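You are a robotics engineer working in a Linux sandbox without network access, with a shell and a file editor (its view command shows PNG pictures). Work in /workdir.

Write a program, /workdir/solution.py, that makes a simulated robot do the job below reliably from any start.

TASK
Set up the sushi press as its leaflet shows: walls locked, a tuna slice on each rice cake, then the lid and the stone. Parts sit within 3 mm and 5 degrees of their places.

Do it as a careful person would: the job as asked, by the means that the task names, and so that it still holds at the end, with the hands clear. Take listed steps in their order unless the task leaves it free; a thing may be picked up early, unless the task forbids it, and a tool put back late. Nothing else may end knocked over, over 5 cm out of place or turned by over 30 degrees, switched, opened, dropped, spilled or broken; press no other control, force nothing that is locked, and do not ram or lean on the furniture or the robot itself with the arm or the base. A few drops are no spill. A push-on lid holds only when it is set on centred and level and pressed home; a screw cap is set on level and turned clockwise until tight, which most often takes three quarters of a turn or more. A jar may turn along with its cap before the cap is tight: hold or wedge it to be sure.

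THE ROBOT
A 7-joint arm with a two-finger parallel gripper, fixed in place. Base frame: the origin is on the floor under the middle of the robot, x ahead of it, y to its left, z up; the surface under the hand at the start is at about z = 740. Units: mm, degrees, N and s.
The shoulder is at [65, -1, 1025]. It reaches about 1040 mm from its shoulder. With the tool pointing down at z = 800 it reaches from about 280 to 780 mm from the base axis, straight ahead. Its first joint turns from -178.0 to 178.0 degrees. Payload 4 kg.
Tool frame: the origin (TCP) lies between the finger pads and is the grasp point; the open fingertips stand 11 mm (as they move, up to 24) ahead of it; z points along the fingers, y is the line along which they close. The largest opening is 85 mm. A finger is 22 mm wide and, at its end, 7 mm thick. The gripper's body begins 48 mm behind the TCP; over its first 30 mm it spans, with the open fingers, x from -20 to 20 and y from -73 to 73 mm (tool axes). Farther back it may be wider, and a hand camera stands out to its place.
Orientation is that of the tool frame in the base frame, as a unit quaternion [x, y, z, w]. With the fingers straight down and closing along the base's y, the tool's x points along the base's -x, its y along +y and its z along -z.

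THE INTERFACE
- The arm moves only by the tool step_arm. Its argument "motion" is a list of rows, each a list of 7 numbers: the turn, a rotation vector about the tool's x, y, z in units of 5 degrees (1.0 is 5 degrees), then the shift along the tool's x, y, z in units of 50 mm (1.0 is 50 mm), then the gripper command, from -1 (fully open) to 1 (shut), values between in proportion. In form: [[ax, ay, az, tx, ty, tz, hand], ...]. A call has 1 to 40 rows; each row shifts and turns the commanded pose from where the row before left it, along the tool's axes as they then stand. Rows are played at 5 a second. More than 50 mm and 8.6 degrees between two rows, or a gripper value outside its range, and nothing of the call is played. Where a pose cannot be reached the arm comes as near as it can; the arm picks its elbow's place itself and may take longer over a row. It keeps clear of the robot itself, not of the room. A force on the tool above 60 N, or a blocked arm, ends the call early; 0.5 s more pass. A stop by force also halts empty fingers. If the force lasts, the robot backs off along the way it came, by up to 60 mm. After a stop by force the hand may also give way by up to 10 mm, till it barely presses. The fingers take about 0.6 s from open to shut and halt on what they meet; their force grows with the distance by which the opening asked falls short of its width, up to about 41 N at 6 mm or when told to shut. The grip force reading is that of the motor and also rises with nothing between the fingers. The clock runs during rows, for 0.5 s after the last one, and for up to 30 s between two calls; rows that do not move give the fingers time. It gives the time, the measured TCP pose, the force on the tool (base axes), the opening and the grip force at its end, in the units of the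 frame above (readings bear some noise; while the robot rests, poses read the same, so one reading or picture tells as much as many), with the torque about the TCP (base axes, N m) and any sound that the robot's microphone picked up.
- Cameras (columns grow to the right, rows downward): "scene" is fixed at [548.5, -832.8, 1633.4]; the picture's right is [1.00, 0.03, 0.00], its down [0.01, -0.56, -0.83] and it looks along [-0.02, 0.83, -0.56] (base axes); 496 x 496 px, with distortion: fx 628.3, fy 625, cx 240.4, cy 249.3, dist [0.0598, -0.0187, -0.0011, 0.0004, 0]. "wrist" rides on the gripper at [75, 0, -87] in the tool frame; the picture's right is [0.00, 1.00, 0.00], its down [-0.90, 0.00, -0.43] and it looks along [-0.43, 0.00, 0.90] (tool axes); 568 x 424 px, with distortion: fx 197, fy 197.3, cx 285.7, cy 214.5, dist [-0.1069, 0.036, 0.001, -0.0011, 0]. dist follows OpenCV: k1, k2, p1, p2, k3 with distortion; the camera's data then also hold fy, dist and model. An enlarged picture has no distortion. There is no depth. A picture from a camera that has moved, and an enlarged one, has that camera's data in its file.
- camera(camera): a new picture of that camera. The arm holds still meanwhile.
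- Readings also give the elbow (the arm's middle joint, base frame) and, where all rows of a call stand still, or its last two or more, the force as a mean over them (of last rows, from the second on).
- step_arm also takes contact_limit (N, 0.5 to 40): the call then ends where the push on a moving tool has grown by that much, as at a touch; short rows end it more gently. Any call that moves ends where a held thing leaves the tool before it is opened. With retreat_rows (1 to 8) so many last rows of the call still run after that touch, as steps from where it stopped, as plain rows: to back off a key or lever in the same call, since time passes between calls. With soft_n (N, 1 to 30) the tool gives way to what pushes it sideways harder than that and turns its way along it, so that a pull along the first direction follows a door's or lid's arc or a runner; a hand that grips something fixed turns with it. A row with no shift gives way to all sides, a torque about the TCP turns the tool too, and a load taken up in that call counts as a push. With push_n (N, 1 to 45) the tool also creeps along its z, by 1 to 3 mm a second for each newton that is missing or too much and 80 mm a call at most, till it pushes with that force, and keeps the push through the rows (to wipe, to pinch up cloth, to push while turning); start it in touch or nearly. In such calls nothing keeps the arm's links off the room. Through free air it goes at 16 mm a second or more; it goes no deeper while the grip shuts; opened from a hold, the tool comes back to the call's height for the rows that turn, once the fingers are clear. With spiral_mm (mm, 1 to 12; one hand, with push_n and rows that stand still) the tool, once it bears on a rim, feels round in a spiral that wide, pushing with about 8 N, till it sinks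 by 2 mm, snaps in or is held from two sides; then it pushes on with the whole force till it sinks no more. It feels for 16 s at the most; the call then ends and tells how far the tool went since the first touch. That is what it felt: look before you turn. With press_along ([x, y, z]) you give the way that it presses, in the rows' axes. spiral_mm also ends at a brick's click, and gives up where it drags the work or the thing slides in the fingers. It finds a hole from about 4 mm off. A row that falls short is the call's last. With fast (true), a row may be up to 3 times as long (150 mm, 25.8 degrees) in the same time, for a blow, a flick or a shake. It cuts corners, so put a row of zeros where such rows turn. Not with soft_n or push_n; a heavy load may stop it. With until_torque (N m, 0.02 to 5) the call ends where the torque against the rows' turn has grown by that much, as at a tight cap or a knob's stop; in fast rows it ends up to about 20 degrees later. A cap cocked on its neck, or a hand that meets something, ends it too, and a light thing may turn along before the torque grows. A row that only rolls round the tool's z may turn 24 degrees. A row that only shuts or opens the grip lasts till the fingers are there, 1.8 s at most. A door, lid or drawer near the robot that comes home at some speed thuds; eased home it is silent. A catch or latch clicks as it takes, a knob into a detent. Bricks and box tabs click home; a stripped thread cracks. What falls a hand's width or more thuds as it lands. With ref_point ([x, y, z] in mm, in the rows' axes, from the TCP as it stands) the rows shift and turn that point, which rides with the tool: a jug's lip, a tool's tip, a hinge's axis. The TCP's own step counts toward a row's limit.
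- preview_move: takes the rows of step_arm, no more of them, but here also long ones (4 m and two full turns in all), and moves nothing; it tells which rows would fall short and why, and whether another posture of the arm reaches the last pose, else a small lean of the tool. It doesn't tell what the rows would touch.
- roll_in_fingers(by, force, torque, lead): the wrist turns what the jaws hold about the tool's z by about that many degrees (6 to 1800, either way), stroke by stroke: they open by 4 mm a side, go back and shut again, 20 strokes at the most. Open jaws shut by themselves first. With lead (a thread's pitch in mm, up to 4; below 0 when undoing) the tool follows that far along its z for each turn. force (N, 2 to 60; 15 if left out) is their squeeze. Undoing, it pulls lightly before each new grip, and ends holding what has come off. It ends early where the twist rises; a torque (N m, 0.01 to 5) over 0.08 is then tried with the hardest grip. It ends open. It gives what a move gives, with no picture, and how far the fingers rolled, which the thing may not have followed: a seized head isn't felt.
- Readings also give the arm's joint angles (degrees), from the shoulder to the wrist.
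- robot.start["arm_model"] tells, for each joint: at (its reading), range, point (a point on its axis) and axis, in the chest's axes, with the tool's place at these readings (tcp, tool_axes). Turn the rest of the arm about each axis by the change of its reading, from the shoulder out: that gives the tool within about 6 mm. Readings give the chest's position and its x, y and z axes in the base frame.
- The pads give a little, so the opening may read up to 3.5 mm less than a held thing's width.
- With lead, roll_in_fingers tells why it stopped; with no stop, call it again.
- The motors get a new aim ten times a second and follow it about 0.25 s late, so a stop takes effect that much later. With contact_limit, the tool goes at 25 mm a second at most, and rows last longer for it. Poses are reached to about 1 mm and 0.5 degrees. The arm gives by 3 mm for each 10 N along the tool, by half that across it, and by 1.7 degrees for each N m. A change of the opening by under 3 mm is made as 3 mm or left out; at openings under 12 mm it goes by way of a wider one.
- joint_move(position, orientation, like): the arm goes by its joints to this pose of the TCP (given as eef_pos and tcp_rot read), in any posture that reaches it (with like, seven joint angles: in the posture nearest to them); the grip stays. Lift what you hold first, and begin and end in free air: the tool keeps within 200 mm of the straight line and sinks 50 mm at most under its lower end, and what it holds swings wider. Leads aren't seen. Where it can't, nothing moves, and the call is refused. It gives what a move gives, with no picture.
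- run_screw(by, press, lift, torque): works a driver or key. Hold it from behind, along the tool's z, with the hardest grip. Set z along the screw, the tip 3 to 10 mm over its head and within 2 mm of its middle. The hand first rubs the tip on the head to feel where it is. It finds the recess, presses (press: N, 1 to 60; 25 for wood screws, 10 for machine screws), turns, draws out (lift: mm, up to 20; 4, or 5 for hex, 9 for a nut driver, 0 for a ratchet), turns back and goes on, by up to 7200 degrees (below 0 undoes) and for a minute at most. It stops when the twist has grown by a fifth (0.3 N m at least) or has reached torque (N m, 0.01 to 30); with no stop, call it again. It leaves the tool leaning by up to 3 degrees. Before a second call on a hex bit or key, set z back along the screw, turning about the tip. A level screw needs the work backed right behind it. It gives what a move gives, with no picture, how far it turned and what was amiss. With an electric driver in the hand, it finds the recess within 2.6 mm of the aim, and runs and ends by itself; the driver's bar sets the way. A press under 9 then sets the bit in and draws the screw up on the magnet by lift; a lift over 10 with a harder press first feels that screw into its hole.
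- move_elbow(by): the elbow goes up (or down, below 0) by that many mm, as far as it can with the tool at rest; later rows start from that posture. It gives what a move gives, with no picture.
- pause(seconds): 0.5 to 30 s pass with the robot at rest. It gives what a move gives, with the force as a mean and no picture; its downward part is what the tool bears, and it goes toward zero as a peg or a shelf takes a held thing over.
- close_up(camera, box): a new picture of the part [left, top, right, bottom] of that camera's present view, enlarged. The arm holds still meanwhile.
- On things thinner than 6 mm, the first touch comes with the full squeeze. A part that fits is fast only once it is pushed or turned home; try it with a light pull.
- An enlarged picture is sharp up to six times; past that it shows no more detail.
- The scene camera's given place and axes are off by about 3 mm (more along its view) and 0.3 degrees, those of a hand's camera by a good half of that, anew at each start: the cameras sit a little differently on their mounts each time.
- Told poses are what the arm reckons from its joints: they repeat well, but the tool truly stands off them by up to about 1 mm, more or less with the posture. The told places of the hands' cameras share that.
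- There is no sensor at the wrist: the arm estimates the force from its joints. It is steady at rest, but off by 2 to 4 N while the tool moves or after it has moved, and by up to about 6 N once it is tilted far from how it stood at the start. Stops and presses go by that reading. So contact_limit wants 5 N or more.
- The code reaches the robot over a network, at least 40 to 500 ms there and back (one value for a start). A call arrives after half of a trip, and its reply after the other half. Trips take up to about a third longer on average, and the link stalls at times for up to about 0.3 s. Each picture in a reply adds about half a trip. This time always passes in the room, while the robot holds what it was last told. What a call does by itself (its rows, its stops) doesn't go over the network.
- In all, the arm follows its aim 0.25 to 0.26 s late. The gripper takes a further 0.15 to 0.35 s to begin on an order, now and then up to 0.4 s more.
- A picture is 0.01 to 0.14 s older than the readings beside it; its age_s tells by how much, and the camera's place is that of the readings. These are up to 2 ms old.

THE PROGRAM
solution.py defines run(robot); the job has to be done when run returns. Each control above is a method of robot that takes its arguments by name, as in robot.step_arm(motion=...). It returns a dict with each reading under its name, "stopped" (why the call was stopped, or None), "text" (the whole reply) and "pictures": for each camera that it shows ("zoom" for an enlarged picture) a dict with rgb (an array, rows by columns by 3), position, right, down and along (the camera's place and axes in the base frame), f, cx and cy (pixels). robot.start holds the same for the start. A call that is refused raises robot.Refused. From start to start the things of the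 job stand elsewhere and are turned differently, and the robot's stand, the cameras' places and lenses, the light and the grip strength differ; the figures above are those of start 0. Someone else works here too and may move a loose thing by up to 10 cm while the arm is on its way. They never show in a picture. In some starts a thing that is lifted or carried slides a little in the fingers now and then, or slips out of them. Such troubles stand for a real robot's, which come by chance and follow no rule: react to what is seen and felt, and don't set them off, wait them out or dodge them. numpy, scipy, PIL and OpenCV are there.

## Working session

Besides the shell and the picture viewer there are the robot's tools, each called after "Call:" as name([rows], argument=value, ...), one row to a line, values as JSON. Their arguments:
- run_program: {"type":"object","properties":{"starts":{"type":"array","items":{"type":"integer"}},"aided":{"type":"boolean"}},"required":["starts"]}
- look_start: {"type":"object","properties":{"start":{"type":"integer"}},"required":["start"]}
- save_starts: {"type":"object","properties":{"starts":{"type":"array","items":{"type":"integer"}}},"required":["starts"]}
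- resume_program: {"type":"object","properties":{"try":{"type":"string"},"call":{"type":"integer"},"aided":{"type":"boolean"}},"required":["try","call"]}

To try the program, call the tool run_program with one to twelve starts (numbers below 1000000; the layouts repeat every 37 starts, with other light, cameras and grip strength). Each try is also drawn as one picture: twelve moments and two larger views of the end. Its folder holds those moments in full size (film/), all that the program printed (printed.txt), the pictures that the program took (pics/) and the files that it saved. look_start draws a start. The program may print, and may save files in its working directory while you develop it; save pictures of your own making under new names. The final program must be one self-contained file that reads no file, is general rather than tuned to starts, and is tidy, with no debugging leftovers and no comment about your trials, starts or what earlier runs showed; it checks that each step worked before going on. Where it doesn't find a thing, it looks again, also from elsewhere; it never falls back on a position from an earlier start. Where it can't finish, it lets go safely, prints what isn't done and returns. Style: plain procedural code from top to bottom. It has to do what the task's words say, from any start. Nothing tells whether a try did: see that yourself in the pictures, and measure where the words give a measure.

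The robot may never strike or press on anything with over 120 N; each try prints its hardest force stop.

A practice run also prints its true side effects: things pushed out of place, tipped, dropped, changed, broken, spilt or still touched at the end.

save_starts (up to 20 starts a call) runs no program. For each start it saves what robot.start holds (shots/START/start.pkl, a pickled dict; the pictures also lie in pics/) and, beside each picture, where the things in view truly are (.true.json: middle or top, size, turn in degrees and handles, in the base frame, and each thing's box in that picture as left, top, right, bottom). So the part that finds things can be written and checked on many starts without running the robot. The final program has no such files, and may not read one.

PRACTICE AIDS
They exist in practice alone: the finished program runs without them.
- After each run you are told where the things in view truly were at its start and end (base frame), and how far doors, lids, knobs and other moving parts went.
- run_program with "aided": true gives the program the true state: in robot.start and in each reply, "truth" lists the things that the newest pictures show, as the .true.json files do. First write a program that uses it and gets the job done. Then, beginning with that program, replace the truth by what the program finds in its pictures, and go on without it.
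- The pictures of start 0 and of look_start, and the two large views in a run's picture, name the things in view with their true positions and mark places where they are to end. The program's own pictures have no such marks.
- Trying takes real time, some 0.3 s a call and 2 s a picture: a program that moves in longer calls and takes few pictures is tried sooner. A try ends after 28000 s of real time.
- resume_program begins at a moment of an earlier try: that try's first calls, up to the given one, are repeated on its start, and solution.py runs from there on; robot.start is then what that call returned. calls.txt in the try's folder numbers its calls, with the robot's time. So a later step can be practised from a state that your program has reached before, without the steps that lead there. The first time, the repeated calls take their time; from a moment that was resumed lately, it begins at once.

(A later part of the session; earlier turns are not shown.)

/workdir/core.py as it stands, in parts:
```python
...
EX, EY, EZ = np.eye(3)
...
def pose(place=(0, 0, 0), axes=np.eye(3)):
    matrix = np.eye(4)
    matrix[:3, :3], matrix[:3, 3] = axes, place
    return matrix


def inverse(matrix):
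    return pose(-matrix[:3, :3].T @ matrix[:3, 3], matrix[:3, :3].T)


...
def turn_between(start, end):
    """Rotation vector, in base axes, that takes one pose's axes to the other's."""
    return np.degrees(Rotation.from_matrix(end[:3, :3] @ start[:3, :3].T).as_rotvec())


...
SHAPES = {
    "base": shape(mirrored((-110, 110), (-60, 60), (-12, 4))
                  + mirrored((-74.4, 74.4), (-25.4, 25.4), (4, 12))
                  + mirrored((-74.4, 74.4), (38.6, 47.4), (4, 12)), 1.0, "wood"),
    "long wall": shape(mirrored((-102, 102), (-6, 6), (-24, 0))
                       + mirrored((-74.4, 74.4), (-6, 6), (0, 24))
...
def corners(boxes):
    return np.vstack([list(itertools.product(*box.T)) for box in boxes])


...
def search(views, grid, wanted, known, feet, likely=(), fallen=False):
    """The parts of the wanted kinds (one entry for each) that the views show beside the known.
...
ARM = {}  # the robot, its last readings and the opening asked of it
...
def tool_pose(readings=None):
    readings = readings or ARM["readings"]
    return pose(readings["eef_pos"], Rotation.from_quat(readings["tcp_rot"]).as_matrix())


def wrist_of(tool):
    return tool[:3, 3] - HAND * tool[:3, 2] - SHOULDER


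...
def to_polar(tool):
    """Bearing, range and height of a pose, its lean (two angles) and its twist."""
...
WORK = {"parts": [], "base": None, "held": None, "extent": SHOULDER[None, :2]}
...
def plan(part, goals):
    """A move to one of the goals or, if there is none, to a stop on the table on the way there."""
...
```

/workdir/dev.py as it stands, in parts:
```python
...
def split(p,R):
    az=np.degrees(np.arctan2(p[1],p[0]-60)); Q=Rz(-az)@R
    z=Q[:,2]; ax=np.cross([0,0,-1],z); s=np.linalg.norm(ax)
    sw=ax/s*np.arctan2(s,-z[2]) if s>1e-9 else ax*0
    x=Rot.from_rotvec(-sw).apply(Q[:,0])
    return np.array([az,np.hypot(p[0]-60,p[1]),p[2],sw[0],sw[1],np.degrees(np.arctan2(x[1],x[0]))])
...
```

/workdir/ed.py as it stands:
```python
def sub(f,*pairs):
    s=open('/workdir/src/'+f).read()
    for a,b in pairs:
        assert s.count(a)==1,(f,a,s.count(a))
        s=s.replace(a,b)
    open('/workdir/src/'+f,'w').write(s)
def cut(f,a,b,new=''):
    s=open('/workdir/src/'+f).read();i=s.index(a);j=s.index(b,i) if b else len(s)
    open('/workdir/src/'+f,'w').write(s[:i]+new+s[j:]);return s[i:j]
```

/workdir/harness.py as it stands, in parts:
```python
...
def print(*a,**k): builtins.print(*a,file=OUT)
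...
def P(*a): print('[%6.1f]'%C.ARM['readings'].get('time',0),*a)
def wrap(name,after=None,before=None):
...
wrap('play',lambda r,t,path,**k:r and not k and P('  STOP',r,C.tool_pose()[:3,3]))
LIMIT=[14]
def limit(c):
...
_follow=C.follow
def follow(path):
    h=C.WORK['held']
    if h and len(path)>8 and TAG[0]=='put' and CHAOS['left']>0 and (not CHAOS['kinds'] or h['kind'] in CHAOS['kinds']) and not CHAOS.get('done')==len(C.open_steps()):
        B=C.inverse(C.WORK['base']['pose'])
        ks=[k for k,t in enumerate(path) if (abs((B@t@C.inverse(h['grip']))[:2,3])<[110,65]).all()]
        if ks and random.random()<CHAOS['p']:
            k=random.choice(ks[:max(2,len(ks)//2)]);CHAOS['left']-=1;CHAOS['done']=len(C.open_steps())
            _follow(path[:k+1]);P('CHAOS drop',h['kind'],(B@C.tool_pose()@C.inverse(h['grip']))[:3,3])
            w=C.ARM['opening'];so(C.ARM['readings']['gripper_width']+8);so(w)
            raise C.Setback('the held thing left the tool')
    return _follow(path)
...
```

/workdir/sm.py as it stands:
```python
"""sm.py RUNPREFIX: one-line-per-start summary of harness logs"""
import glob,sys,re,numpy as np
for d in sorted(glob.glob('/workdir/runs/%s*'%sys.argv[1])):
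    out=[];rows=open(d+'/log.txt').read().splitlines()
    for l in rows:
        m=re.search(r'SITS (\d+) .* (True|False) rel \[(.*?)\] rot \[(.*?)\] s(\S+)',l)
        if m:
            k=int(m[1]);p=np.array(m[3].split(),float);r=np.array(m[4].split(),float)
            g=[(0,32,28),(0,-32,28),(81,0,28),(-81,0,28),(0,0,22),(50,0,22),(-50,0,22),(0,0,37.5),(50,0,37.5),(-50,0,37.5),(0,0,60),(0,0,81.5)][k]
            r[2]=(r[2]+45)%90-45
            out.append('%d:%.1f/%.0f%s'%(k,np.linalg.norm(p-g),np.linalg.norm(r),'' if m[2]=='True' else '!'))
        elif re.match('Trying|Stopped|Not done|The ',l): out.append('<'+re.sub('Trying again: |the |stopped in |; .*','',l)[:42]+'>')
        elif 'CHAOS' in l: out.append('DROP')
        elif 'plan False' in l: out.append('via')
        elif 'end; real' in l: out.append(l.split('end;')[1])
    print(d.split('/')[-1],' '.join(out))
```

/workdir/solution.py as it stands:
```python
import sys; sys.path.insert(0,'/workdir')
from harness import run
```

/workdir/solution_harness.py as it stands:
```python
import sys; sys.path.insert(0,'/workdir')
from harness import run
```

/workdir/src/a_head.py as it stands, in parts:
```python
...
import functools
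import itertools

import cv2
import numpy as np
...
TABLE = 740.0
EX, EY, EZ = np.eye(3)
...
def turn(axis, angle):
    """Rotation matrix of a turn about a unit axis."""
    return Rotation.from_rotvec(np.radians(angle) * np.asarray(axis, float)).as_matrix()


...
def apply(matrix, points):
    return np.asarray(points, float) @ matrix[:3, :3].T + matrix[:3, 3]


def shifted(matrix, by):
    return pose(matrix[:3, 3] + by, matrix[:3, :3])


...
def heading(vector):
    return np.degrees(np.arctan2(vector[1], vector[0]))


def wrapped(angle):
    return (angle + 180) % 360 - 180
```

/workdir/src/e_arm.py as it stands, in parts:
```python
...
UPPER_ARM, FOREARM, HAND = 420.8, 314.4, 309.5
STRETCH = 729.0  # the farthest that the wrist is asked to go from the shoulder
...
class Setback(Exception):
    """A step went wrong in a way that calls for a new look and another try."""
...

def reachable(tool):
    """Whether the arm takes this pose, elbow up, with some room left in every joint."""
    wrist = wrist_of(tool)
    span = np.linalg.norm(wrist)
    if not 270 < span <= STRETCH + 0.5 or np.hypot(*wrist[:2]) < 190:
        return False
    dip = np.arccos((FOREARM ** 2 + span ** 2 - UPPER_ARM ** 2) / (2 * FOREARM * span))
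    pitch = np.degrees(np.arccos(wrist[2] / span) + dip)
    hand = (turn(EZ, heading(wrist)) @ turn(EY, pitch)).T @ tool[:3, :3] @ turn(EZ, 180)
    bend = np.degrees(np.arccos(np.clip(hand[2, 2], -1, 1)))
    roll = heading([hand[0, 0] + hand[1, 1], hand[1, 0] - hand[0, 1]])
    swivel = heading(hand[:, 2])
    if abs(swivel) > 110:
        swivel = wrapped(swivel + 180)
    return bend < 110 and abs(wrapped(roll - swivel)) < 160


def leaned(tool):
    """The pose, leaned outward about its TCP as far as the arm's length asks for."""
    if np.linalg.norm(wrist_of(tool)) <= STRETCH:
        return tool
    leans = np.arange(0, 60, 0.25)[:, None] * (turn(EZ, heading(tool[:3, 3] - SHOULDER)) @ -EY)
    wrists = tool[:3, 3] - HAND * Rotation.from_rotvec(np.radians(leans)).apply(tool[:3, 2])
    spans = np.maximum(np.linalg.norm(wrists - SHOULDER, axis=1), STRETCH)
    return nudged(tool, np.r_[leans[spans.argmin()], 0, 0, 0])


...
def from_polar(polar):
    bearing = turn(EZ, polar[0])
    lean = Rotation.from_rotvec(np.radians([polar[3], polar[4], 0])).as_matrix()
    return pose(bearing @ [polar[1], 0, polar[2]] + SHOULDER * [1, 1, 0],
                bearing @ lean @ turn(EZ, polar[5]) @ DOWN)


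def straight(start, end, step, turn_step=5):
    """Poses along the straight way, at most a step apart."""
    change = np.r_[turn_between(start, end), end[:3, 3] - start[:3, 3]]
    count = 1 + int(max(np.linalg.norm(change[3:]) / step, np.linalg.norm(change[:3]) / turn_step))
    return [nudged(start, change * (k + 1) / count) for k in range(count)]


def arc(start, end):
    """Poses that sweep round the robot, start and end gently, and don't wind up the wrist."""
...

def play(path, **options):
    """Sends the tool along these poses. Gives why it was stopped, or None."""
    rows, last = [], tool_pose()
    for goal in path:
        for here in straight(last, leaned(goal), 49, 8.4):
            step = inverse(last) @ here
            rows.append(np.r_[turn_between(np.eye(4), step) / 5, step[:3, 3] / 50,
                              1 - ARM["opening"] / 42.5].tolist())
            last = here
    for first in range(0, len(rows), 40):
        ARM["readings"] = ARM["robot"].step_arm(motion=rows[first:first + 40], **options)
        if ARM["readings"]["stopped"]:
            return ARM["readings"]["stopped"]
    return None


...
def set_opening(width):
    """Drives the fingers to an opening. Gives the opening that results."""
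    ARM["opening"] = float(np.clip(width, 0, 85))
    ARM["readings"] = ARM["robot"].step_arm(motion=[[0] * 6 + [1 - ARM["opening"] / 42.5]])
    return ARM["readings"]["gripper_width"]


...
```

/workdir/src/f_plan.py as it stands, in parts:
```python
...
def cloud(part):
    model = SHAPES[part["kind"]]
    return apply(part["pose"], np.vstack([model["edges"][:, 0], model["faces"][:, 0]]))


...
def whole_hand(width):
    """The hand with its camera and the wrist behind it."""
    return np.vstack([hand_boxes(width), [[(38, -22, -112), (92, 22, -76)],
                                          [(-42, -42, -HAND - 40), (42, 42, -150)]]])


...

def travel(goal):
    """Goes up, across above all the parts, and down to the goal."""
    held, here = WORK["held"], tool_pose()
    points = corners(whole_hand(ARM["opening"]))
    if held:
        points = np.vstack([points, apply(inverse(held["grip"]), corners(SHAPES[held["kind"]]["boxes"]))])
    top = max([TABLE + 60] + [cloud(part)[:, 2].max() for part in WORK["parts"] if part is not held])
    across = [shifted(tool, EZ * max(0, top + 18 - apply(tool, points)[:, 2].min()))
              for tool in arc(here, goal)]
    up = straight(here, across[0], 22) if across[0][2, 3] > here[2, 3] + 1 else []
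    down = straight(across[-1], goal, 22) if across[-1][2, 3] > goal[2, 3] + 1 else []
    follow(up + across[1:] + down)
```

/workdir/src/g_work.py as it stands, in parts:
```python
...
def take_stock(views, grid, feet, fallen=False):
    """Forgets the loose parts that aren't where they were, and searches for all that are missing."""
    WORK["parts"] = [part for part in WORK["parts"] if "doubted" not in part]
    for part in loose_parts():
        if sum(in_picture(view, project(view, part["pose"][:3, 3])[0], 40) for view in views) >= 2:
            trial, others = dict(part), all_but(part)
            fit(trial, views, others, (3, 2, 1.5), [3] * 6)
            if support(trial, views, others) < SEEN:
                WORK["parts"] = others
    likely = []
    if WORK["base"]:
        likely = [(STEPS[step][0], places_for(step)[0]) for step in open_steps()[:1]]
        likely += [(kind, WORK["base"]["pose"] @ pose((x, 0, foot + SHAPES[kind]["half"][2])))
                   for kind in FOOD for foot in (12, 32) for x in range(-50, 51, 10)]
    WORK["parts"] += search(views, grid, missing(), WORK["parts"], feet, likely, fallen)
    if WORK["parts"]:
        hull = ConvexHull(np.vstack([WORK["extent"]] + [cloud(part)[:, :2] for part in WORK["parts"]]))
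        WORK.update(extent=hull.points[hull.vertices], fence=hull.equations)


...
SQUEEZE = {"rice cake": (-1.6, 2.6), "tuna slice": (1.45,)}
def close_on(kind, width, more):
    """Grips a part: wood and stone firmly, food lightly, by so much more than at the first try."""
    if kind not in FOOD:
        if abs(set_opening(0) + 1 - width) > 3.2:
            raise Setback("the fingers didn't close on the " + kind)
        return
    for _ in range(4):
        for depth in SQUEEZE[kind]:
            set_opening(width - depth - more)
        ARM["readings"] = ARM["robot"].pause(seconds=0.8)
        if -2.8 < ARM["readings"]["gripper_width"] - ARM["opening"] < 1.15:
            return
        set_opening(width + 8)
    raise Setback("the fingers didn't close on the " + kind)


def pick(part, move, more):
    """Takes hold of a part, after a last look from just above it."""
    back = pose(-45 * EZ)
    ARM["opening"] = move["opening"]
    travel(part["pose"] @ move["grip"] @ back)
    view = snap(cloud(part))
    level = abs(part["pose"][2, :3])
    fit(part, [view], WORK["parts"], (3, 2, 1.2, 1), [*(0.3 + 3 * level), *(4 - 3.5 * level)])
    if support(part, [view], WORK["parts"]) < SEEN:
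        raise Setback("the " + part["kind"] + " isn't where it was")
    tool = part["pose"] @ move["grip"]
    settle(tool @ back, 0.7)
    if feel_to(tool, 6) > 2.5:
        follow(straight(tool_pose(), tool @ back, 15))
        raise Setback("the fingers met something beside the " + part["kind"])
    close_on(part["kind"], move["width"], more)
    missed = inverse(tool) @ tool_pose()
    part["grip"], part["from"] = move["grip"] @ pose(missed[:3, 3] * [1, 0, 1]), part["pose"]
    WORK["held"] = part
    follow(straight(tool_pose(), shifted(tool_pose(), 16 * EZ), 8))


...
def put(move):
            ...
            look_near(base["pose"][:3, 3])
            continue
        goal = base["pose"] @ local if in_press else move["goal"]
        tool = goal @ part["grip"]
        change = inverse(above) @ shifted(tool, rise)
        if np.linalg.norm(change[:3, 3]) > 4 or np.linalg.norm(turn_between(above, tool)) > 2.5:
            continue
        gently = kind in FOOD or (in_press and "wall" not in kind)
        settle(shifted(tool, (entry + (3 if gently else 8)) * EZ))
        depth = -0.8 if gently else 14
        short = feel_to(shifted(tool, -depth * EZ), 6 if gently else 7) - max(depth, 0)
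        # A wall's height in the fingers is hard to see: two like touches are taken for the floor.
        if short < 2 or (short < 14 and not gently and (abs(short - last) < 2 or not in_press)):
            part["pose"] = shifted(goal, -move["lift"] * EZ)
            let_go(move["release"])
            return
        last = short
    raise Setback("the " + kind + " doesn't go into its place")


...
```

View /workdir/runs/024_start23/film.png

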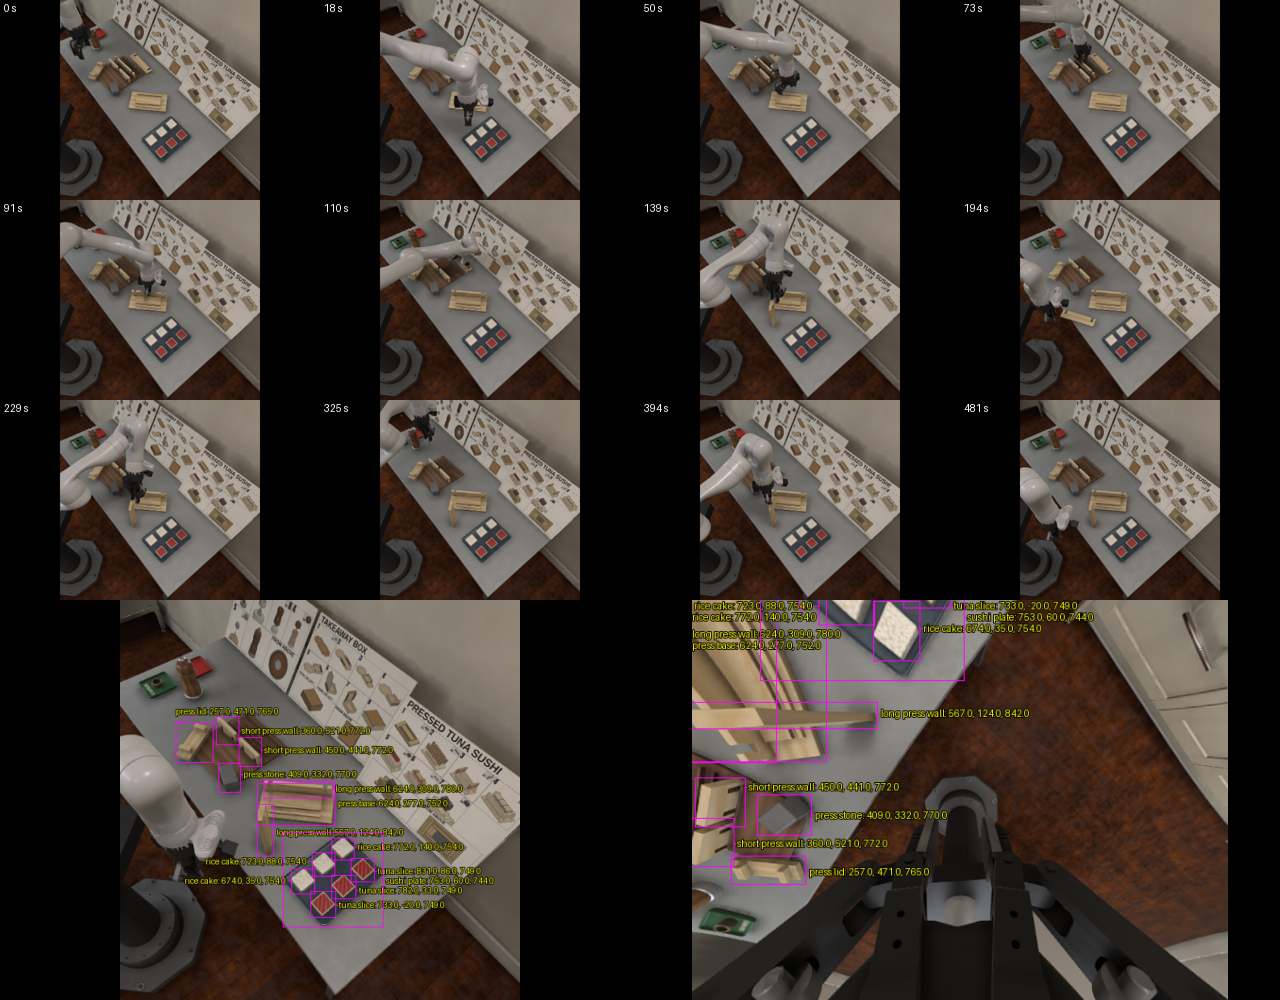

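View /tmp/a.png

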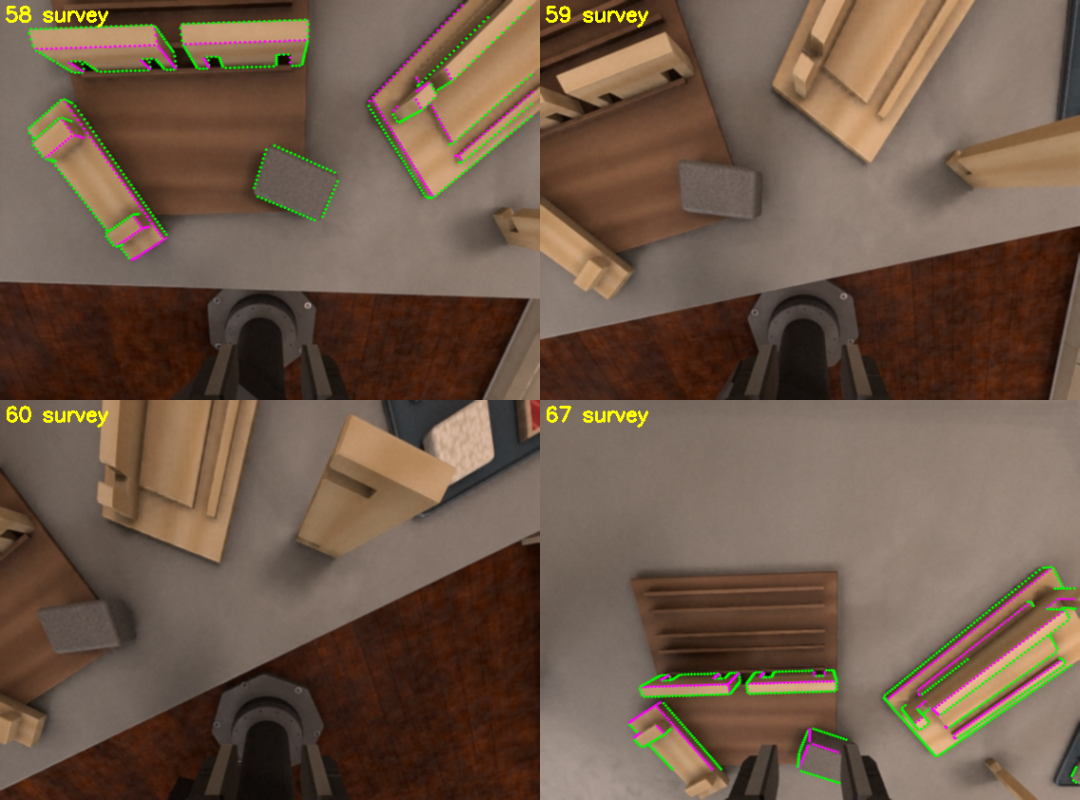

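```bash
cd /workdir && cat > exp2.py <<'E'
import sys,pickle; sys.path.insert(0,'/workdir')
import core as C
from core import *
np.set_printoptions(suppress=True,precision=1,linewidth=200)
def run(robot):
    ARM.update(robot=robot, readings=robot.start, opening=30.0)
    W,p,g=pickle.load(open('/workdir/runs/024_start23/plan031.pkl','rb'));WORK.update(W)
    m=plan(p,g);goal=p['pose']@m['grip']@pose(-45*EZ)
    t=tool_pose();print('joints',robot.start['joint angles'],'elbow',robot.start['elbow'],'polar',to_polar(t),'goal',to_polar(goal),'wrist',np.linalg.norm(wrist_of(goal)))
    st=inverse(t)@goal
    print(robot.preview_move(motion=[np.r_[turn_between(np.eye(4),st)/5,st[:3,3]/50,0].tolist()])['text'][:600])
    r=robot.step_arm(motion=[np.r_[turn_between(np.eye(4),st)/5/3,st[:3,3]/50/3,0].tolist()]*3);print(r['text'][:500])
    print([(j['range']) for j in robot.start.get('arm_model',{}).get('joints',[])])
E
ls runs/024_start23/plan*; cp exp2.py solution.py
```

```text
runs/024_start23/plan022.pkl
runs/024_start23/plan027.pkl
runs/024_start23/plan031.pkl
runs/024_start23/plan038.pkl
runs/024_start23/plan044.pkl
runs/024_start23/plan048.pkl
```

Call:
resume_program(try="024_start23", call=87)

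```text
start 23: the program crashed; ended at 139 s after 2 calls; force stops 0; side effects: none; picture: runs/025_start23/film.png
truly, at the start (base frame, mm): press base middle [624.0, 277.0, 752.0], turned 180.0 degrees; long press wall middle [528.0, 582.0, 746.0], turned -46.0 degrees; short press wall middle [360.0, 521.0, 772.0], turned -42.0 degrees; long press wall middle [435.0, 514.0, 772.0], turned -42.0 degrees; short press wall middle [450.0, 441.0, 772.0], turned -42.0 degrees; rice cake middle [674.0, 35.0, 754.0], turned -43.0 degrees; tuna slice middle [733.0, -20.0, 749.0], turned -43.0 degrees; rice cake middle [723.0, 88.0, 754.0], turned -43.0 degrees; tuna slice middle [782.0, 33.0, 749.0], turned -43.0 degrees; rice cake middle [772.0, 140.0, 754.0], turned -43.0 degrees; tuna slice middle [831.0, 86.0, 749.0], turned -43.0 degrees; press lid middle [257.0, 471.0, 765.0], turned 77.0 degrees; press stone middle [409.0, 332.0, 770.0], turned -64.0 degrees; draining board middle [398.0, 473.0, 747.0], turned -42.0 degrees; grinder nut middle [190.0, 699.0, 893.0], turned -45.0 degrees
truly, at the end (base frame, mm): press base middle [624.0, 277.0, 752.0], turned 180.0 degrees; long press wall middle [568.0, 124.0, 842.0], turned -178.0 degrees; short press wall middle [360.0, 521.0, 772.0], turned -42.0 degrees; long press wall middle [624.0, 309.0, 780.0], turned -180.0 degrees; short press wall middle [450.0, 441.0, 772.0], turned -42.0 degrees; rice cake middle [674.0, 35.0, 754.0], turned -43.0 degrees; tuna slice middle [733.0, -20.0, 749.0], turned -43.0 degrees; rice cake middle [723.0, 88.0, 754.0], turned -43.0 degrees; tuna slice middle [782.0, 33.0, 749.0], turned -43.0 degrees; rice cake middle [772.0, 140.0, 754.0],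 turned -43.0 degrees; tuna slice middle [831.0, 86.0, 749.0], turned -43.0 degrees; press lid middle [257.0, 471.0, 765.0], turned 77.0 degrees; press stone middle [409.0, 332.0, 770.0], turned -64.0 degrees; sushi plate middle [753.0, 60.0, 744.0], turned -43.0 degrees; draining board middle [398.0, 473.0, 747.0], turned -42.0 degrees
joints [2.6, 62.8, -79.2, 55.2, -107.1, -117.3, 175.5] elbow [432.0, 6.0, 1221.9] polar [ 15.9 545.8 981.9 -21.1   8.7  33.3] goal [ 19.8 543.6 882.  -41.4  17.7  66.8] wrist 665.3786968549545
would fall short: row 1 (row 1: joint 6, 7 at its end (1 is at the shoulder); short by 104.0 mm and 42.0 degrees; another posture of the arm reaches the last pose)
Traceback (most recent call last):
  File "solution.py", line 12, in run
    r=robot.step_arm(motion=[np.r_[turn_between(np.eye(4),st)/5/3,st[:3,3]/50/3,0].tolist()]*3);print(r['text'][:500])
Refused: row 1 steps farther than a row can; nothing moved
```

```bash
cd /workdir && cp solution_harness.py solution.py; grep -h joints runs/024_start23/log.txt | sed 's/\] *\(hover\|in hand\).*joints/\1/; s/  */ /g'; for d in runs/022_start22 runs/022_start0 runs/024_start7 runs/024_start2 runs/024_start31; do grep -h joints $d/log.txt | sed 's/.*joints \[//; s/\]//' | awk '{printf "%d/%d ",$3,$7}'; echo; done; python3 - <<'E'
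import pickle,numpy as np
s=pickle.load(open('/workdir/shots/0/start.pkl','rb'));m=s['arm_model'];print(m)
E
```

```text
[ 77.4hover [ 60. 58. 15. 60. -14. 64. 92.]
[ 86.4in hand [ 44. 61. 42. 56. -37. 75. -10.]
[ 107.4hover [ 43. 84. 24. 16. -62. 85. -76.]
[ 117.5in hand [ 71. 70. 66. 141. -158. 56. 104.]
[ 203.7hover [ -13. 86. -69. 56. -141. -103. 128.]
[ 212.1in hand [-18. 48. -63. 132. -60. -64. 53.]
11/78 14/92 14/93 18/-73 49/-120 12/16 51/-105 17/-54 -18/75 -21/61 2/-13 -21/45 1/2 14/-55 -2/-8 -4/28 -1/-8 -15/5 -7/-13 -7/-13 -7/-17 -8/-15 -7/-19 -10/27 -6/-5 6/-54 -9/-12 -10/32 -6/-14 -9/36 -4/-5 -28/25 -7/-15 -7/-15 -12/3 -30/68 
12/74 34/26 14/68 34/35 33/-51 64/103 62/102 10/46 5/97 4/96 37/69 -6/19 19/3 -8/91 13/42 40/-58 15/38 17/16 17/16 11/44 14/14 12/47 15/16 14/48 41/-56 18/45 20/18 18/59 22/21 13/-10 43/-57 6/40 20/16 
-6/66 11/47 -5/69 11/52 -4/73 38/-33 0/18 -61/76 11/56 26/-31 -3/-9 10/-49 -11/39 9/-43 12/-28 -12/28 11/-26 10/-37 -8/48 12/-42 15/-22 -10/30 14/-15 14/-35 -6/-29 13/-37 -2/-27 -7/36 
14/-90 7/-35 14/-92 6/-40 -5/10 -12/34 -20/43 -14/46 -6/35 -12/40 -12/40 -7/38 9/-41 1/35 11/-33 -2/43 -6/44 -6/44 -6/44 16/-34 12/-39 0/43 20/-34 -18/45 -9/46 -4/8 14/-35 
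-16/90 3/44 -13/69 7/38 -8/71 34/-45 33/-45 -8/62 39/-30 39/-30 33/-19 37/-36 15/52 15/52 15/52 15/51 14/51 14/36 34/-10 14/43 13/60 37/-34 31/-30 12/35 33/-11 33/-11 16/25 10/41 3/-5 30/-37 20/-32 13/37 
{'at': [83.58, 22.43, -3.45, 89.21, 1.45, 68.39, 92.67], 'range': [[-175.0, 175.0], [-126.0, 126.0], [-175.0, 175.0], [2.0, 145.0], [-175.0, 175.0], [-117.0, 117.0], [-175.0, 175.0]], 'point': [[60.0, 0.0, -128.4], [65.3, -0.6, 0.0], [80.6, 78.4, 194.5], [83.3, 158.5, 389.1], [86.0, 352.5, 312.5], [90.5, 450.9, 273.5], [90.4, 450.9, 106.1]], 'axis': [[0.0, 0.0, 1.0], [-0.9937, 0.1118, 0.0], [-0.0426, -0.3791, -0.9244], [-0.9982, 0.0563, 0.0229], [-0.0439, -0.9288, 0.368], [-0.9989, 0.0471, -0.0005], [-0.0005, -0.0003, 1.0]], 'slides': [False, False, False, False, False, False, False], 'tcp': [90.5, 451.0, -36.0], 'tool_axes': [[-1.0, 0.0005, -0.0005], [0.0005, 1.0, 0.0003], [0.0005, 0.0003, -1.0]]}
```

```bash
cd /workdir && cat > /tmp/e4.py <<'E'
import sys; sys.path.insert(0,'/workdir')
from ed import *
sub('a_head.py',('import itertools\n','import itertools\nimport re\n'))
cut('e_arm.py','def reachable(tool):','def leaned','''def joints_for(tool):
    """The joint angles that give a pose with the elbow up."""
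    wrist = wrist_of(tool)
    span = np.linalg.norm(wrist)
    rise, dip = (np.degrees(np.arccos(min(1, (a ** 2 + span ** 2 - b ** 2) / (2 * a * span))))
                 for a, b in ((UPPER_ARM, FOREARM), (FOREARM, UPPER_ARM)))
    pitch = np.degrees(np.arccos(wrist[2] / span))
    hand = (turn(EZ, heading(wrist)) @ turn(EY, pitch + dip)).T @ tool[:3, :3] @ turn(EZ, 180)
    bend = np.degrees(np.arccos(np.clip(hand[2, 2], -1, 1)))
    roll = heading([hand[0, 0] + hand[1, 1], hand[1, 0] - hand[0, 1]])
    swivel = heading(hand[:, 2])
    if abs(swivel) > 100:
        swivel, bend = wrapped(swivel + 180), -bend
    return np.array([heading(wrist), pitch - rise, 0, rise + dip, -swivel, bend,
                     wrapped(swivel - roll)])


def reachable(tool):
    """Whether the arm takes this pose with some room left in every joint."""
    wrist = wrist_of(tool)
    return (270 < np.linalg.norm(wrist) <= STRETCH + 0.5 and np.hypot(*wrist[:2]) > 190
            and (abs(joints_for(tool)[5:]) < [110, 160]).all())


''')
cut('e_arm.py','def play(path','def follow','''def rows_for(path):
    """The rows of step_arm that lead the tool along these poses."""
    rows, last = [], tool_pose()
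    for goal in path:
        for here in straight(last, leaned(goal), 49, 8.4):
            step = inverse(last) @ here
            rows.append(np.r_[turn_between(np.eye(4), step) / 5, step[:3, 3] / 50,
                              1 - ARM["opening"] / 42.5].tolist())
            last = here
    return rows


def falls_short(path):
    """Whether the arm, from its present posture, would be unable to follow these poses."""
    while len(rows_for(path)) > 40:
        path = path[:-1]
    text = ARM["robot"].preview_move(motion=rows_for(path))["text"]
    return any(float(mm) > 4 or float(angle) > 3
               for mm, angle in re.findall(r"short by ([\\d.]+) mm and ([\\d.]+) degrees", text))


def go_by_joints(goal):
    """Takes the arm to a pose in free air and to its elbow-up posture there, if it can."""
    try:
        ARM["readings"] = ARM["robot"].joint_move(
            position=goal[:3, 3].tolist(), like=joints_for(goal).tolist(),
            orientation=Rotation.from_matrix(goal[:3, :3]).as_quat().tolist())
    except ARM["robot"].Refused as reason:
        print("The arm keeps its posture:", reason)


def play(path, **options):
    """Sends the tool along these poses. Gives why it was stopped, or None."""
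    rows = rows_for(path)
    for first in range(0, len(rows), 40):
        ARM["readings"] = ARM["robot"].step_arm(motion=rows[first:first + 40], **options)
        if ARM["readings"]["stopped"]:
            return ARM["readings"]["stopped"]
    return None


''')
cut('f_plan.py','def travel(goal):',None,'''def lifted(tool, margin):
    """The pose, raised until the hand and what it holds are so far above all other parts."""
    held, points = WORK["held"], corners(whole_hand(ARM["opening"]))
    if held:
        load = apply(inverse(held["grip"]), corners(SHAPES[held["kind"]]["boxes"]))
        points = np.vstack([points, load])
    tops = [cloud(part)[:, 2].max() for part in WORK["parts"] if part is not held]
    return shifted(tool, EZ * max(0, max(tops + [TABLE + 60]) + margin - apply(tool, points)[:, 2].min()))


def way_to(goal):
    """Poses that lead up, across above all the parts, and down to the goal."""
    here = tool_pose()
    across = [lifted(tool, 18) for tool in arc(here, goal)]
    up = straight(here, across[0], 22) if across[0][2, 3] > here[2, 3] + 1 else []
    down = straight(across[-1], goal, 22) if across[-1][2, 3] > goal[2, 3] + 1 else []
    return up + across[1:] + down


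def aloft(tool):
    """A pose like this one, high up and well within reach."""
    polar = to_polar(tool)
    polar[1] = np.clip(polar[1], 430, 520)
    return leaned(lifted(from_polar(polar), 170))


def travel(goal):
    """Takes the tool to a pose. A posture that doesn't lead there is changed high above the table."""
    joints, empty = ARM["readings"]["joint angles"], not WORK["held"]
    if empty and abs(joints[2]) > 25:
        ARM["readings"] = ARM["robot"].move_elbow(by=250)
    path = way_to(goal)
    if (empty and abs(joints[4]) > 110) or falls_short(path):
        follow(way_to(aloft(tool_pose())))
        go_by_joints(aloft(goal))
        path = way_to(goal)
    follow(path)
''')
sub('g_work.py',('''    WORK["parts"] = [part for part in WORK["parts"] if "doubted" not in part]
''','''    likely = [(part["kind"], part["pose"]) for part in WORK["parts"] if "doubted" in part]
    WORK["parts"] = [part for part in WORK["parts"] if "doubted" not in part]
'''),('''    likely = []
    if WORK["base"]:
        likely = [''','''    if WORK["base"]:
        likely += ['''),
('''        depth = -0.8 if gently else 14
''','''        depth = -1.6 if gently else 14
'''),('''        if short < 2 or (short < 14''','''        if short < 2 + gently or (short < 14'''),
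('''(entry + (3 if gently else 8))''','''(entry + (4 if gently else 8))'''))
cut('g_work.py','''    for _ in range(4):
        for depth in SQUEEZE''','def pick','''    for _ in range(4):
        for depth in SQUEEZE[kind]:
            set_opening(width - depth - more)
        forces = [ARM["readings"]["finger_force"]]
        for _ in range(3):
            ARM["readings"] = ARM["robot"].pause(seconds=0.5)
            forces.append(ARM["readings"]["finger_force"])
        if np.mean(forces[1:]) < 0.6:
            more += 0.7
        elif max(forces) < 7 and -2.8 < ARM["readings"]["gripper_width"] - ARM["opening"] < 1.15:
            return
        set_opening(width + 8)
    raise Setback("the fingers didn't close on the " + kind)


''')
E
python3 /tmp/e4.py && ./build.sh && python3 - <<'E'
s=open('/workdir/harness.py').read()
s=s.replace("LIMIT=[14]","""wrap('go_by_joints',lambda r,t,g:P('BYJOINTS',C.to_polar(g).round(),np.round(C.ARM['readings']['joint angles']),C.ARM['readings']['stopped']),lambda g:P('  from',np.round(C.ARM['readings']['joint angles'])))
wrap('falls_short',lambda r,t,p:r and P('  falls short',C.to_polar(p[-1]).round()))
wrap('close_on',lambda r,t,k,w,m:k in C.FOOD and P('  GRIP',k[:4],'%.1f %.1f %.1f'%(C.ARM['opening'],C.ARM['readings']['gripper_width'],C.ARM['readings']['finger_force'])))
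LIMIT=[14]""")
open('/workdir/harness.py','w').write(s)
s=open('/workdir/sm.py').read()
s=s.replace("        elif 'CHAOS'","""        elif 'BYJOINTS' in l: out.append('J')
        elif re.search(r'opening 4[2-4][.0-9]* -> ',l) and float(l.split()[-1])>7: out.append('KICK%s'%l.split()[-1])
        elif 'CHAOS'""")
open('/workdir/sm.py','w').write(s)
E
python3 - <<'E'
from tools import *
t=from_polar([86,452,989,0,0,94]);print(joints_for(t))
print(joints_for(from_polar([ 19.8,543.6,882.,-41.4,17.7,66.8])),joints_for(from_polar([14,504,795,-13,-51,-14])))
E
```

```text
[86.   22.3   0.   89.31 -0.   68.39 94.  ]
[37.53 61.95  0.   50.91 32.76 98.74 44.77] [ 26.88  50.45   0.   139.06 -24.48 -61.2   -4.64]
```

Call:
run_program(starts=[23,34,9,19,11,25], aided=true)

```text
start 23: the program ran to its end; ended at 473 s after 432 calls; force stops 0; side effects: none; picture: runs/026_start23/film.png
truly, at the start (base frame, mm): press base middle [624.0, 277.0, 752.0], turned 180.0 degrees; long press wall middle [528.0, 582.0, 746.0], turned -46.0 degrees; short press wall middle [360.0, 521.0, 772.0], turned -42.0 degrees; long press wall middle [435.0, 514.0, 772.0], turned -42.0 degrees; short press wall middle [450.0, 441.0, 772.0], turned -42.0 degrees; rice cake middle [674.0, 35.0, 754.0], turned -43.0 degrees; tuna slice middle [733.0, -20.0, 749.0], turned -43.0 degrees; rice cake middle [723.0, 88.0, 754.0], turned -43.0 degrees; tuna slice middle [782.0, 33.0, 749.0], turned -43.0 degrees; rice cake middle [772.0, 140.0, 754.0], turned -43.0 degrees; tuna slice middle [831.0, 86.0, 749.0], turned -43.0 degrees; press lid middle [257.0, 471.0, 765.0], turned 77.0 degrees; press stone middle [409.0, 332.0, 770.0], turned -64.0 degrees; draining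 board middle [398.0, 473.0, 747.0], turned -42.0 degrees; grinder nut middle [190.0, 699.0, 893.0], turned -45.0 degrees
truly, at the end (base frame, mm): press base middle [625.0, 277.0, 752.0], turned -180.0 degrees; long press wall middle [625.0, 245.0, 780.0], turned 0.0 degrees; short press wall middle [544.0, 276.0, 780.0], turned -90.0 degrees; long press wall middle [625.0, 309.0, 780.0], turned -180.0 degrees; short press wall middle [707.0, 278.0, 780.0], turned -90.0 degrees; rice cake middle [674.0, 35.0, 754.0], turned -43.0 degrees; tuna slice middle [733.0, -20.0, 749.0], turned -43.0 degrees; rice cake middle [675.0, 277.0, 783.0], turned -90.0 degrees; tuna slice middle [782.0, 33.0, 749.0], turned -43.0 degrees; rice cake middle [627.0, 278.0, 774.0], turned 0.0 degrees; tuna slice middle [831.0, 86.0, 749.0], turned -43.0 degrees; press lid middle [257.0, 471.0, 765.0], turned 77.0 degrees; press stone middle [409.0, 332.0, 770.0], turned -64.0 degrees; draining board middle [398.0, 473.0, 747.0], turned -42.0 degrees; sushi plate middle [753.0, 60.0, 744.0], turned -43.0 degrees
[158] Trying again: the fingers didn't close on the long wall
[350] Trying again: stopped in row 8: the held thing left the tool; the commanded pose is now th
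[423] Trying again: the rice cake doesn't sit right
[440] Trying again: there is no way to take the rice cake
[454] Trying again: there is no way to take the rice cake
[469] Stopped: there is no way to take the rice cake
[469] Not done: rice cake, rice cake, tuna slice, tuna slice, tuna slice, lid, stone

start 34: the program ran to its end; ended at 657 s after 493 calls; force stops 0; side effects: none; picture: runs/026_start34/film.png
truly, at the start (base frame, mm): press base middle [517.0, 216.0, 752.0], turned -49.0 degrees; long press wall middle [393.0, 624.0, 746.0], turned -32.0 degrees; short press wall middle [334.0, 481.0, 772.0], turned -47.0 degrees; long press wall middle [408.0, 468.0, 772.0], turned -47.0 degrees; short press wall middle [417.0, 394.0, 772.0], turned -47.0 degrees; rice cake middle [678.0, 98.0, 754.0], turned -68.0 degrees; tuna slice middle [709.0, 24.0, 749.0], turned -68.0 degrees; rice cake middle [745.0, 125.0, 754.0], turned -68.0 degrees; tuna slice middle [775.0, 51.0, 749.0], turned -68.0 degrees; rice cake middle [812.0, 153.0, 754.0], turned -68.0 degrees; tuna slice middle [842.0, 79.0, 749.0], turned -68.0 degrees; press lid middle [222.0, 443.0, 765.0], turned -116.0 degrees; press stone middle [340.0, 287.0, 770.0], turned 72.0 degrees
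truly, at the end (base frame, mm): press base middle [518.0, 215.0, 752.0], turned -49.0 degrees; long press wall middle [542.0, 237.0, 780.0], turned -48.0 degrees; short press wall middle [572.0, 155.0, 780.0], turned -138.0 degrees; long press wall middle [494.0, 194.0, 780.0], turned 132.0 degrees; short press wall middle [464.0, 276.0, 780.0], turned 42.0 degrees; press lid middle [517.0, 215.0, 812.0], turned -49.0 degrees; press stone middle [518.0, 215.0, 833.0], turned -48.0 degrees; draining board middle [368.0, 431.0, 747.0], turned -47.0 degrees; sushi plate middle [760.0, 88.0, 744.0], turned -68.0 degrees
[102] Trying again: stopped in row 5: the held thing left the tool; the commanded pose is now th
[173] Trying again: the long wall isn't where it was

start 9: the program ran to its end; ended at 551 s after 444 calls; force stops 0; side effects: none; picture: runs/026_start9/film.png
truly, at the start (base frame, mm): press base middle [547.0, 377.0, 752.0], turned 8.0 degrees; long press wall middle [395.0, 592.0, 772.0], turned -47.0 degrees; short press wall middle [198.0, 618.0, 750.0], turned 86.0 degrees; long press wall middle [362.0, 562.0, 772.0], turned -47.0 degrees; short press wall middle [370.0, 487.0, 772.0], turned -47.0 degrees; rice cake middle [577.0, 153.0, 754.0], turned -51.0 degrees; tuna slice middle [628.0, 90.0, 749.0], turned -51.0 degrees; rice cake middle [633.0, 198.0, 754.0], turned -51.0 degrees; tuna slice middle [684.0, 136.0, 749.0], turned -51.0 degrees; rice cake middle [689.0, 243.0, 754.0], turned -51.0 degrees; tuna slice middle [739.0, 181.0, 749.0], turned -51.0 degrees; press lid middle [155.0, 540.0, 764.0], turned -45.0 degrees; press stone middle [316.0, 389.0, 770.0], turned 16.0 degrees; sushi plate middle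 [658.0, 167.0, 744.0], turned -51.0 degrees
truly, at the end (base frame, mm): press base middle [548.0, 378.0, 752.0], turned 8.0 degrees; long press wall middle [543.0, 410.0, 780.0], turned -172.0 degrees; short press wall middle [467.0, 367.0, 780.0], turned 98.0 degrees; long press wall middle [552.0, 346.0, 780.0], turned -172.0 degrees; short press wall middle [628.0, 390.0, 780.0], turned -82.0 degrees; press lid middle [548.0, 378.0, 812.0], turned 8.0 degrees; press stone middle [548.0, 378.0, 833.0], turned 8.0 degrees; draining board middle [321.0, 524.0, 747.0], turned -47.0 degrees; sushi plate middle [658.0, 167.0, 744.0], turned -51.0 degrees

start 19: the program ran to its end; ended at 575 s after 488 calls; force stops 0; side effects: none; picture: runs/026_start19/film.png
truly, at the start (base frame, mm): press base middle [596.0, 149.0, 752.0], turned -163.0 degrees; long press wall middle [478.0, 419.0, 772.0], turned -56.0 degrees; short press wall middle [370.0, 419.0, 772.0], turned -56.0 degrees; long press wall middle [440.0, 394.0, 772.0], turned -56.0 degrees; short press wall middle [437.0, 319.0, 772.0], turned -56.0 degrees; rice cake middle [645.0, -48.0, 754.0], turned -42.0 degrees; tuna slice middle [705.0, -102.0, 749.0], turned -42.0 degrees; rice cake middle [693.0, 5.0, 754.0], turned -42.0 degrees; tuna slice middle [753.0, -48.0, 749.0], turned -42.0 degrees; rice cake middle [741.0, 59.0, 754.0], turned -42.0 degrees; tuna slice middle [801.0, 5.0, 749.0], turned -42.0 degrees; press lid middle [207.0, 366.0, 761.0], turned -95.0 degrees; press stone middle [368.0, 210.0, 770.0], turned -166.0 degrees; draining board middle [395.0, 363.0, 747.0], turned -56.0 degrees
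truly, at the end (base frame, mm): press base middle [597.0, 149.0, 752.0], turned -163.0 degrees; long press wall middle [606.0, 118.0, 780.0], turned -162.0 degrees; short press wall middle [519.0, 124.0, 780.0], turned 107.0 degrees; long press wall middle [587.0, 179.0, 780.0], turned -162.0 degrees; short press wall middle [674.0, 173.0, 780.0], turned 107.0 degrees; press lid middle [597.0, 148.0, 812.0], turned -162.0 degrees; press stone middle [597.0, 149.0, 833.0], turned -163.0 degrees; draining board middle [395.0, 363.0, 747.0], turned -56.0 degrees; sushi plate middle [723.0, -22.0, 744.0], turned -42.0 degrees
[273] Trying again: the rice cake doesn't show in the fingers
[317] Trying again: stopped in row 14: the held thing left the tool; the commanded pose is now t

start 11: the program ran to its end; ended at 443 s after 388 calls; force stops 0; side effects: none; picture: runs/026_start11/film.png
truly, at the start (base frame, mm): press base middle [613.0, 255.0, 752.0], turned 110.0 degrees; long press wall middle [454.0, 506.0, 772.0], turned -45.0 degrees; short press wall middle [248.0, 498.0, 764.0], turned -143.0 degrees; long press wall middle [342.0, 530.0, 772.0], turned -45.0 degrees; short press wall middle [432.0, 400.0, 772.0], turned -45.0 degrees; rice cake middle [664.0, 8.0, 754.0], turned -36.0 degrees; tuna slice middle [729.0, -38.0, 749.0], turned -36.0 degrees; rice cake middle [706.0, 67.0, 754.0], turned -36.0 degrees; tuna slice middle [771.0, 20.0, 749.0], turned -36.0 degrees; rice cake middle [748.0, 125.0, 754.0], turned -36.0 degrees; tuna slice middle [813.0, 79.0, 749.0], turned -36.0 degrees; press lid middle [283.0, 395.0, 765.0], turned -135.0 degrees; press stone middle [406.0, 311.0, 770.0], turned -4.0 degrees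; draining board middle [383.0, 436.0, 747.0], turned -45.0 degrees; sushi plate middle [739.0, 44.0, 744.0], turned -36.0 degrees
truly, at the end (base frame, mm): press base middle [613.0, 255.0, 752.0], turned 110.0 degrees; long press wall middle [583.0, 244.0, 780.0], turned -70.0 degrees; short press wall middle [641.0, 178.0, 780.0], turned -160.0 degrees; long press wall middle [643.0, 265.0, 780.0], turned -70.0 degrees; short press wall middle [585.0, 331.0, 780.0], turned 20.0 degrees; press lid middle [614.0, 254.0, 812.0], turned 110.0 degrees; press stone middle [613.0, 254.0, 833.0], turned -70.0 degrees; draining board middle [383.0, 436.0, 747.0], turned -45.0 degrees; sushi plate middle [739.0, 44.0, 744.0], turned -36.0 degrees

start 25: the program ran to its end; ended at 555 s after 472 calls; force stops 0; side effects: none; picture: runs/026_start25/film.png
truly, at the start (base frame, mm): press base middle [549.0, 187.0, 752.0], turned -121.0 degrees; long press wall middle [436.0, 522.0, 772.0], turned -44.0 degrees; short press wall middle [330.0, 499.0, 772.0], turned -44.0 degrees; long press wall middle [404.0, 490.0, 772.0], turned -44.0 degrees; short press wall middle [416.0, 415.0, 772.0], turned -44.0 degrees; rice cake middle [683.0, 37.0, 754.0], turned -34.0 degrees; tuna slice middle [749.0, -8.0, 749.0], turned -34.0 degrees; rice cake middle [724.0, 96.0, 754.0], turned -34.0 degrees; tuna slice middle [790.0, 51.0, 749.0], turned -34.0 degrees; rice cake middle [765.0, 156.0, 754.0], turned -34.0 degrees; tuna slice middle [831.0, 111.0, 749.0], turned -34.0 degrees; press lid middle [250.0, 389.0, 765.0], turned -74.0 degrees; press stone middle [393.0, 322.0, 770.0], turned 135.0 degrees; draining board middle [366.0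, 450.0, 747.0], turned -44.0 degrees; sushi plate middle [757.0, 74.0, 744.0], turned -34.0 degrees
truly, at the end (base frame, mm): press base middle [548.0, 186.0, 752.0], turned -121.0 degrees; long press wall middle [575.0, 169.0, 780.0], turned -121.0 degrees; short press wall middle [506.0, 117.0, 780.0], turned 149.0 degrees; long press wall middle [521.0, 203.0, 780.0], turned -121.0 degrees; short press wall middle [590.0, 255.0, 780.0], turned -31.0 degrees; press lid middle [548.0, 186.0, 812.0], turned -121.0 degrees; press stone middle [548.0, 187.0, 833.0], turned 58.0 degrees; draining board middle [366.0, 450.0, 747.0], turned -44.0 degrees; sushi plate middle [757.0, 74.0, 744.0], turned -34.0 degrees
[242] Trying again: the rice cake doesn't show in the fingers
[416] Trying again: stopped in row 6: the held thing left the tool; the commanded pose is now th
```

```bash
cd /workdir; python3 sm.py 026
```

```text
026_start11 0:0.2/1 1:0.5/0 2:0.8/0 3:1.3/0 4:0.8/0 5:1.4/0 6:0.9/0 7:0.9/0 8:1.5/0 9:1.8/1 10:1.2/0 11:0.6/0  real 394 s cpu 32 s, pictures 80
026_start19 0:0.7/0 1:0.2/0 2:1.0/0 3:0.9/0 4:1.1/0 <rice cake doesn't show in fingers> <row 14: held thing left tool> via 5:1.8/0 6:1.1/0 7:0.4/0 8:0.5/1 9:1.0/1 10:0.4/1 11:0.5/0  real 498 s cpu 47 s, pictures 101
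026_start23 0:0.4/0 via via <fingers didn't close on long wall> J via via 1:0.5/0 2:0.5/0 3:1.4/1 <row 8: held thing left tool> 4:1.5/0 5:3.1/1! <rice cake doesn't sit right> <there is no way to take rice cake> <there is no way to take rice cake> <Stopped: there is no way to take rice cake> <Not done: rice cake, rice cake, tuna slice>  real 422 s cpu 51 s, pictures 100
026_start25 0:0.5/0 1:0.2/0 2:0.7/0 3:0.5/0 <rice cake doesn't show in fingers> 4:0.6/0 5:1.1/0 6:1.6/0 7:0.8/1 <row 6: held thing left tool> 8:0.4/0 9:0.9/0 10:0.5/1 11:1.2/1  real 475 s cpu 38 s, pictures 100
026_start34 <row 5: held thing left tool> 0:0.4/0 via <long wall isn't where it was> via J via J 1:0.6/0 2:0.5/0 3:0.6/0 4:0.4/0 5:2.3/0 6:0.5/0 7:0.6/1 8:2.0/0 9:0.6/0 10:0.1/0 11:0.6/0  real 522 s cpu 42 s, pictures 103
026_start9 0:0.2/0 1:0.7/0 2:1.1/0 via J via 3:0.8/0 4:0.2/0 5:1.2/0 6:0.7/0 7:1.2/0 8:1.2/1 9:0.9/1 10:0.5/0 11:0.7/0  real 467 s cpu 36 s, pictures 89
```

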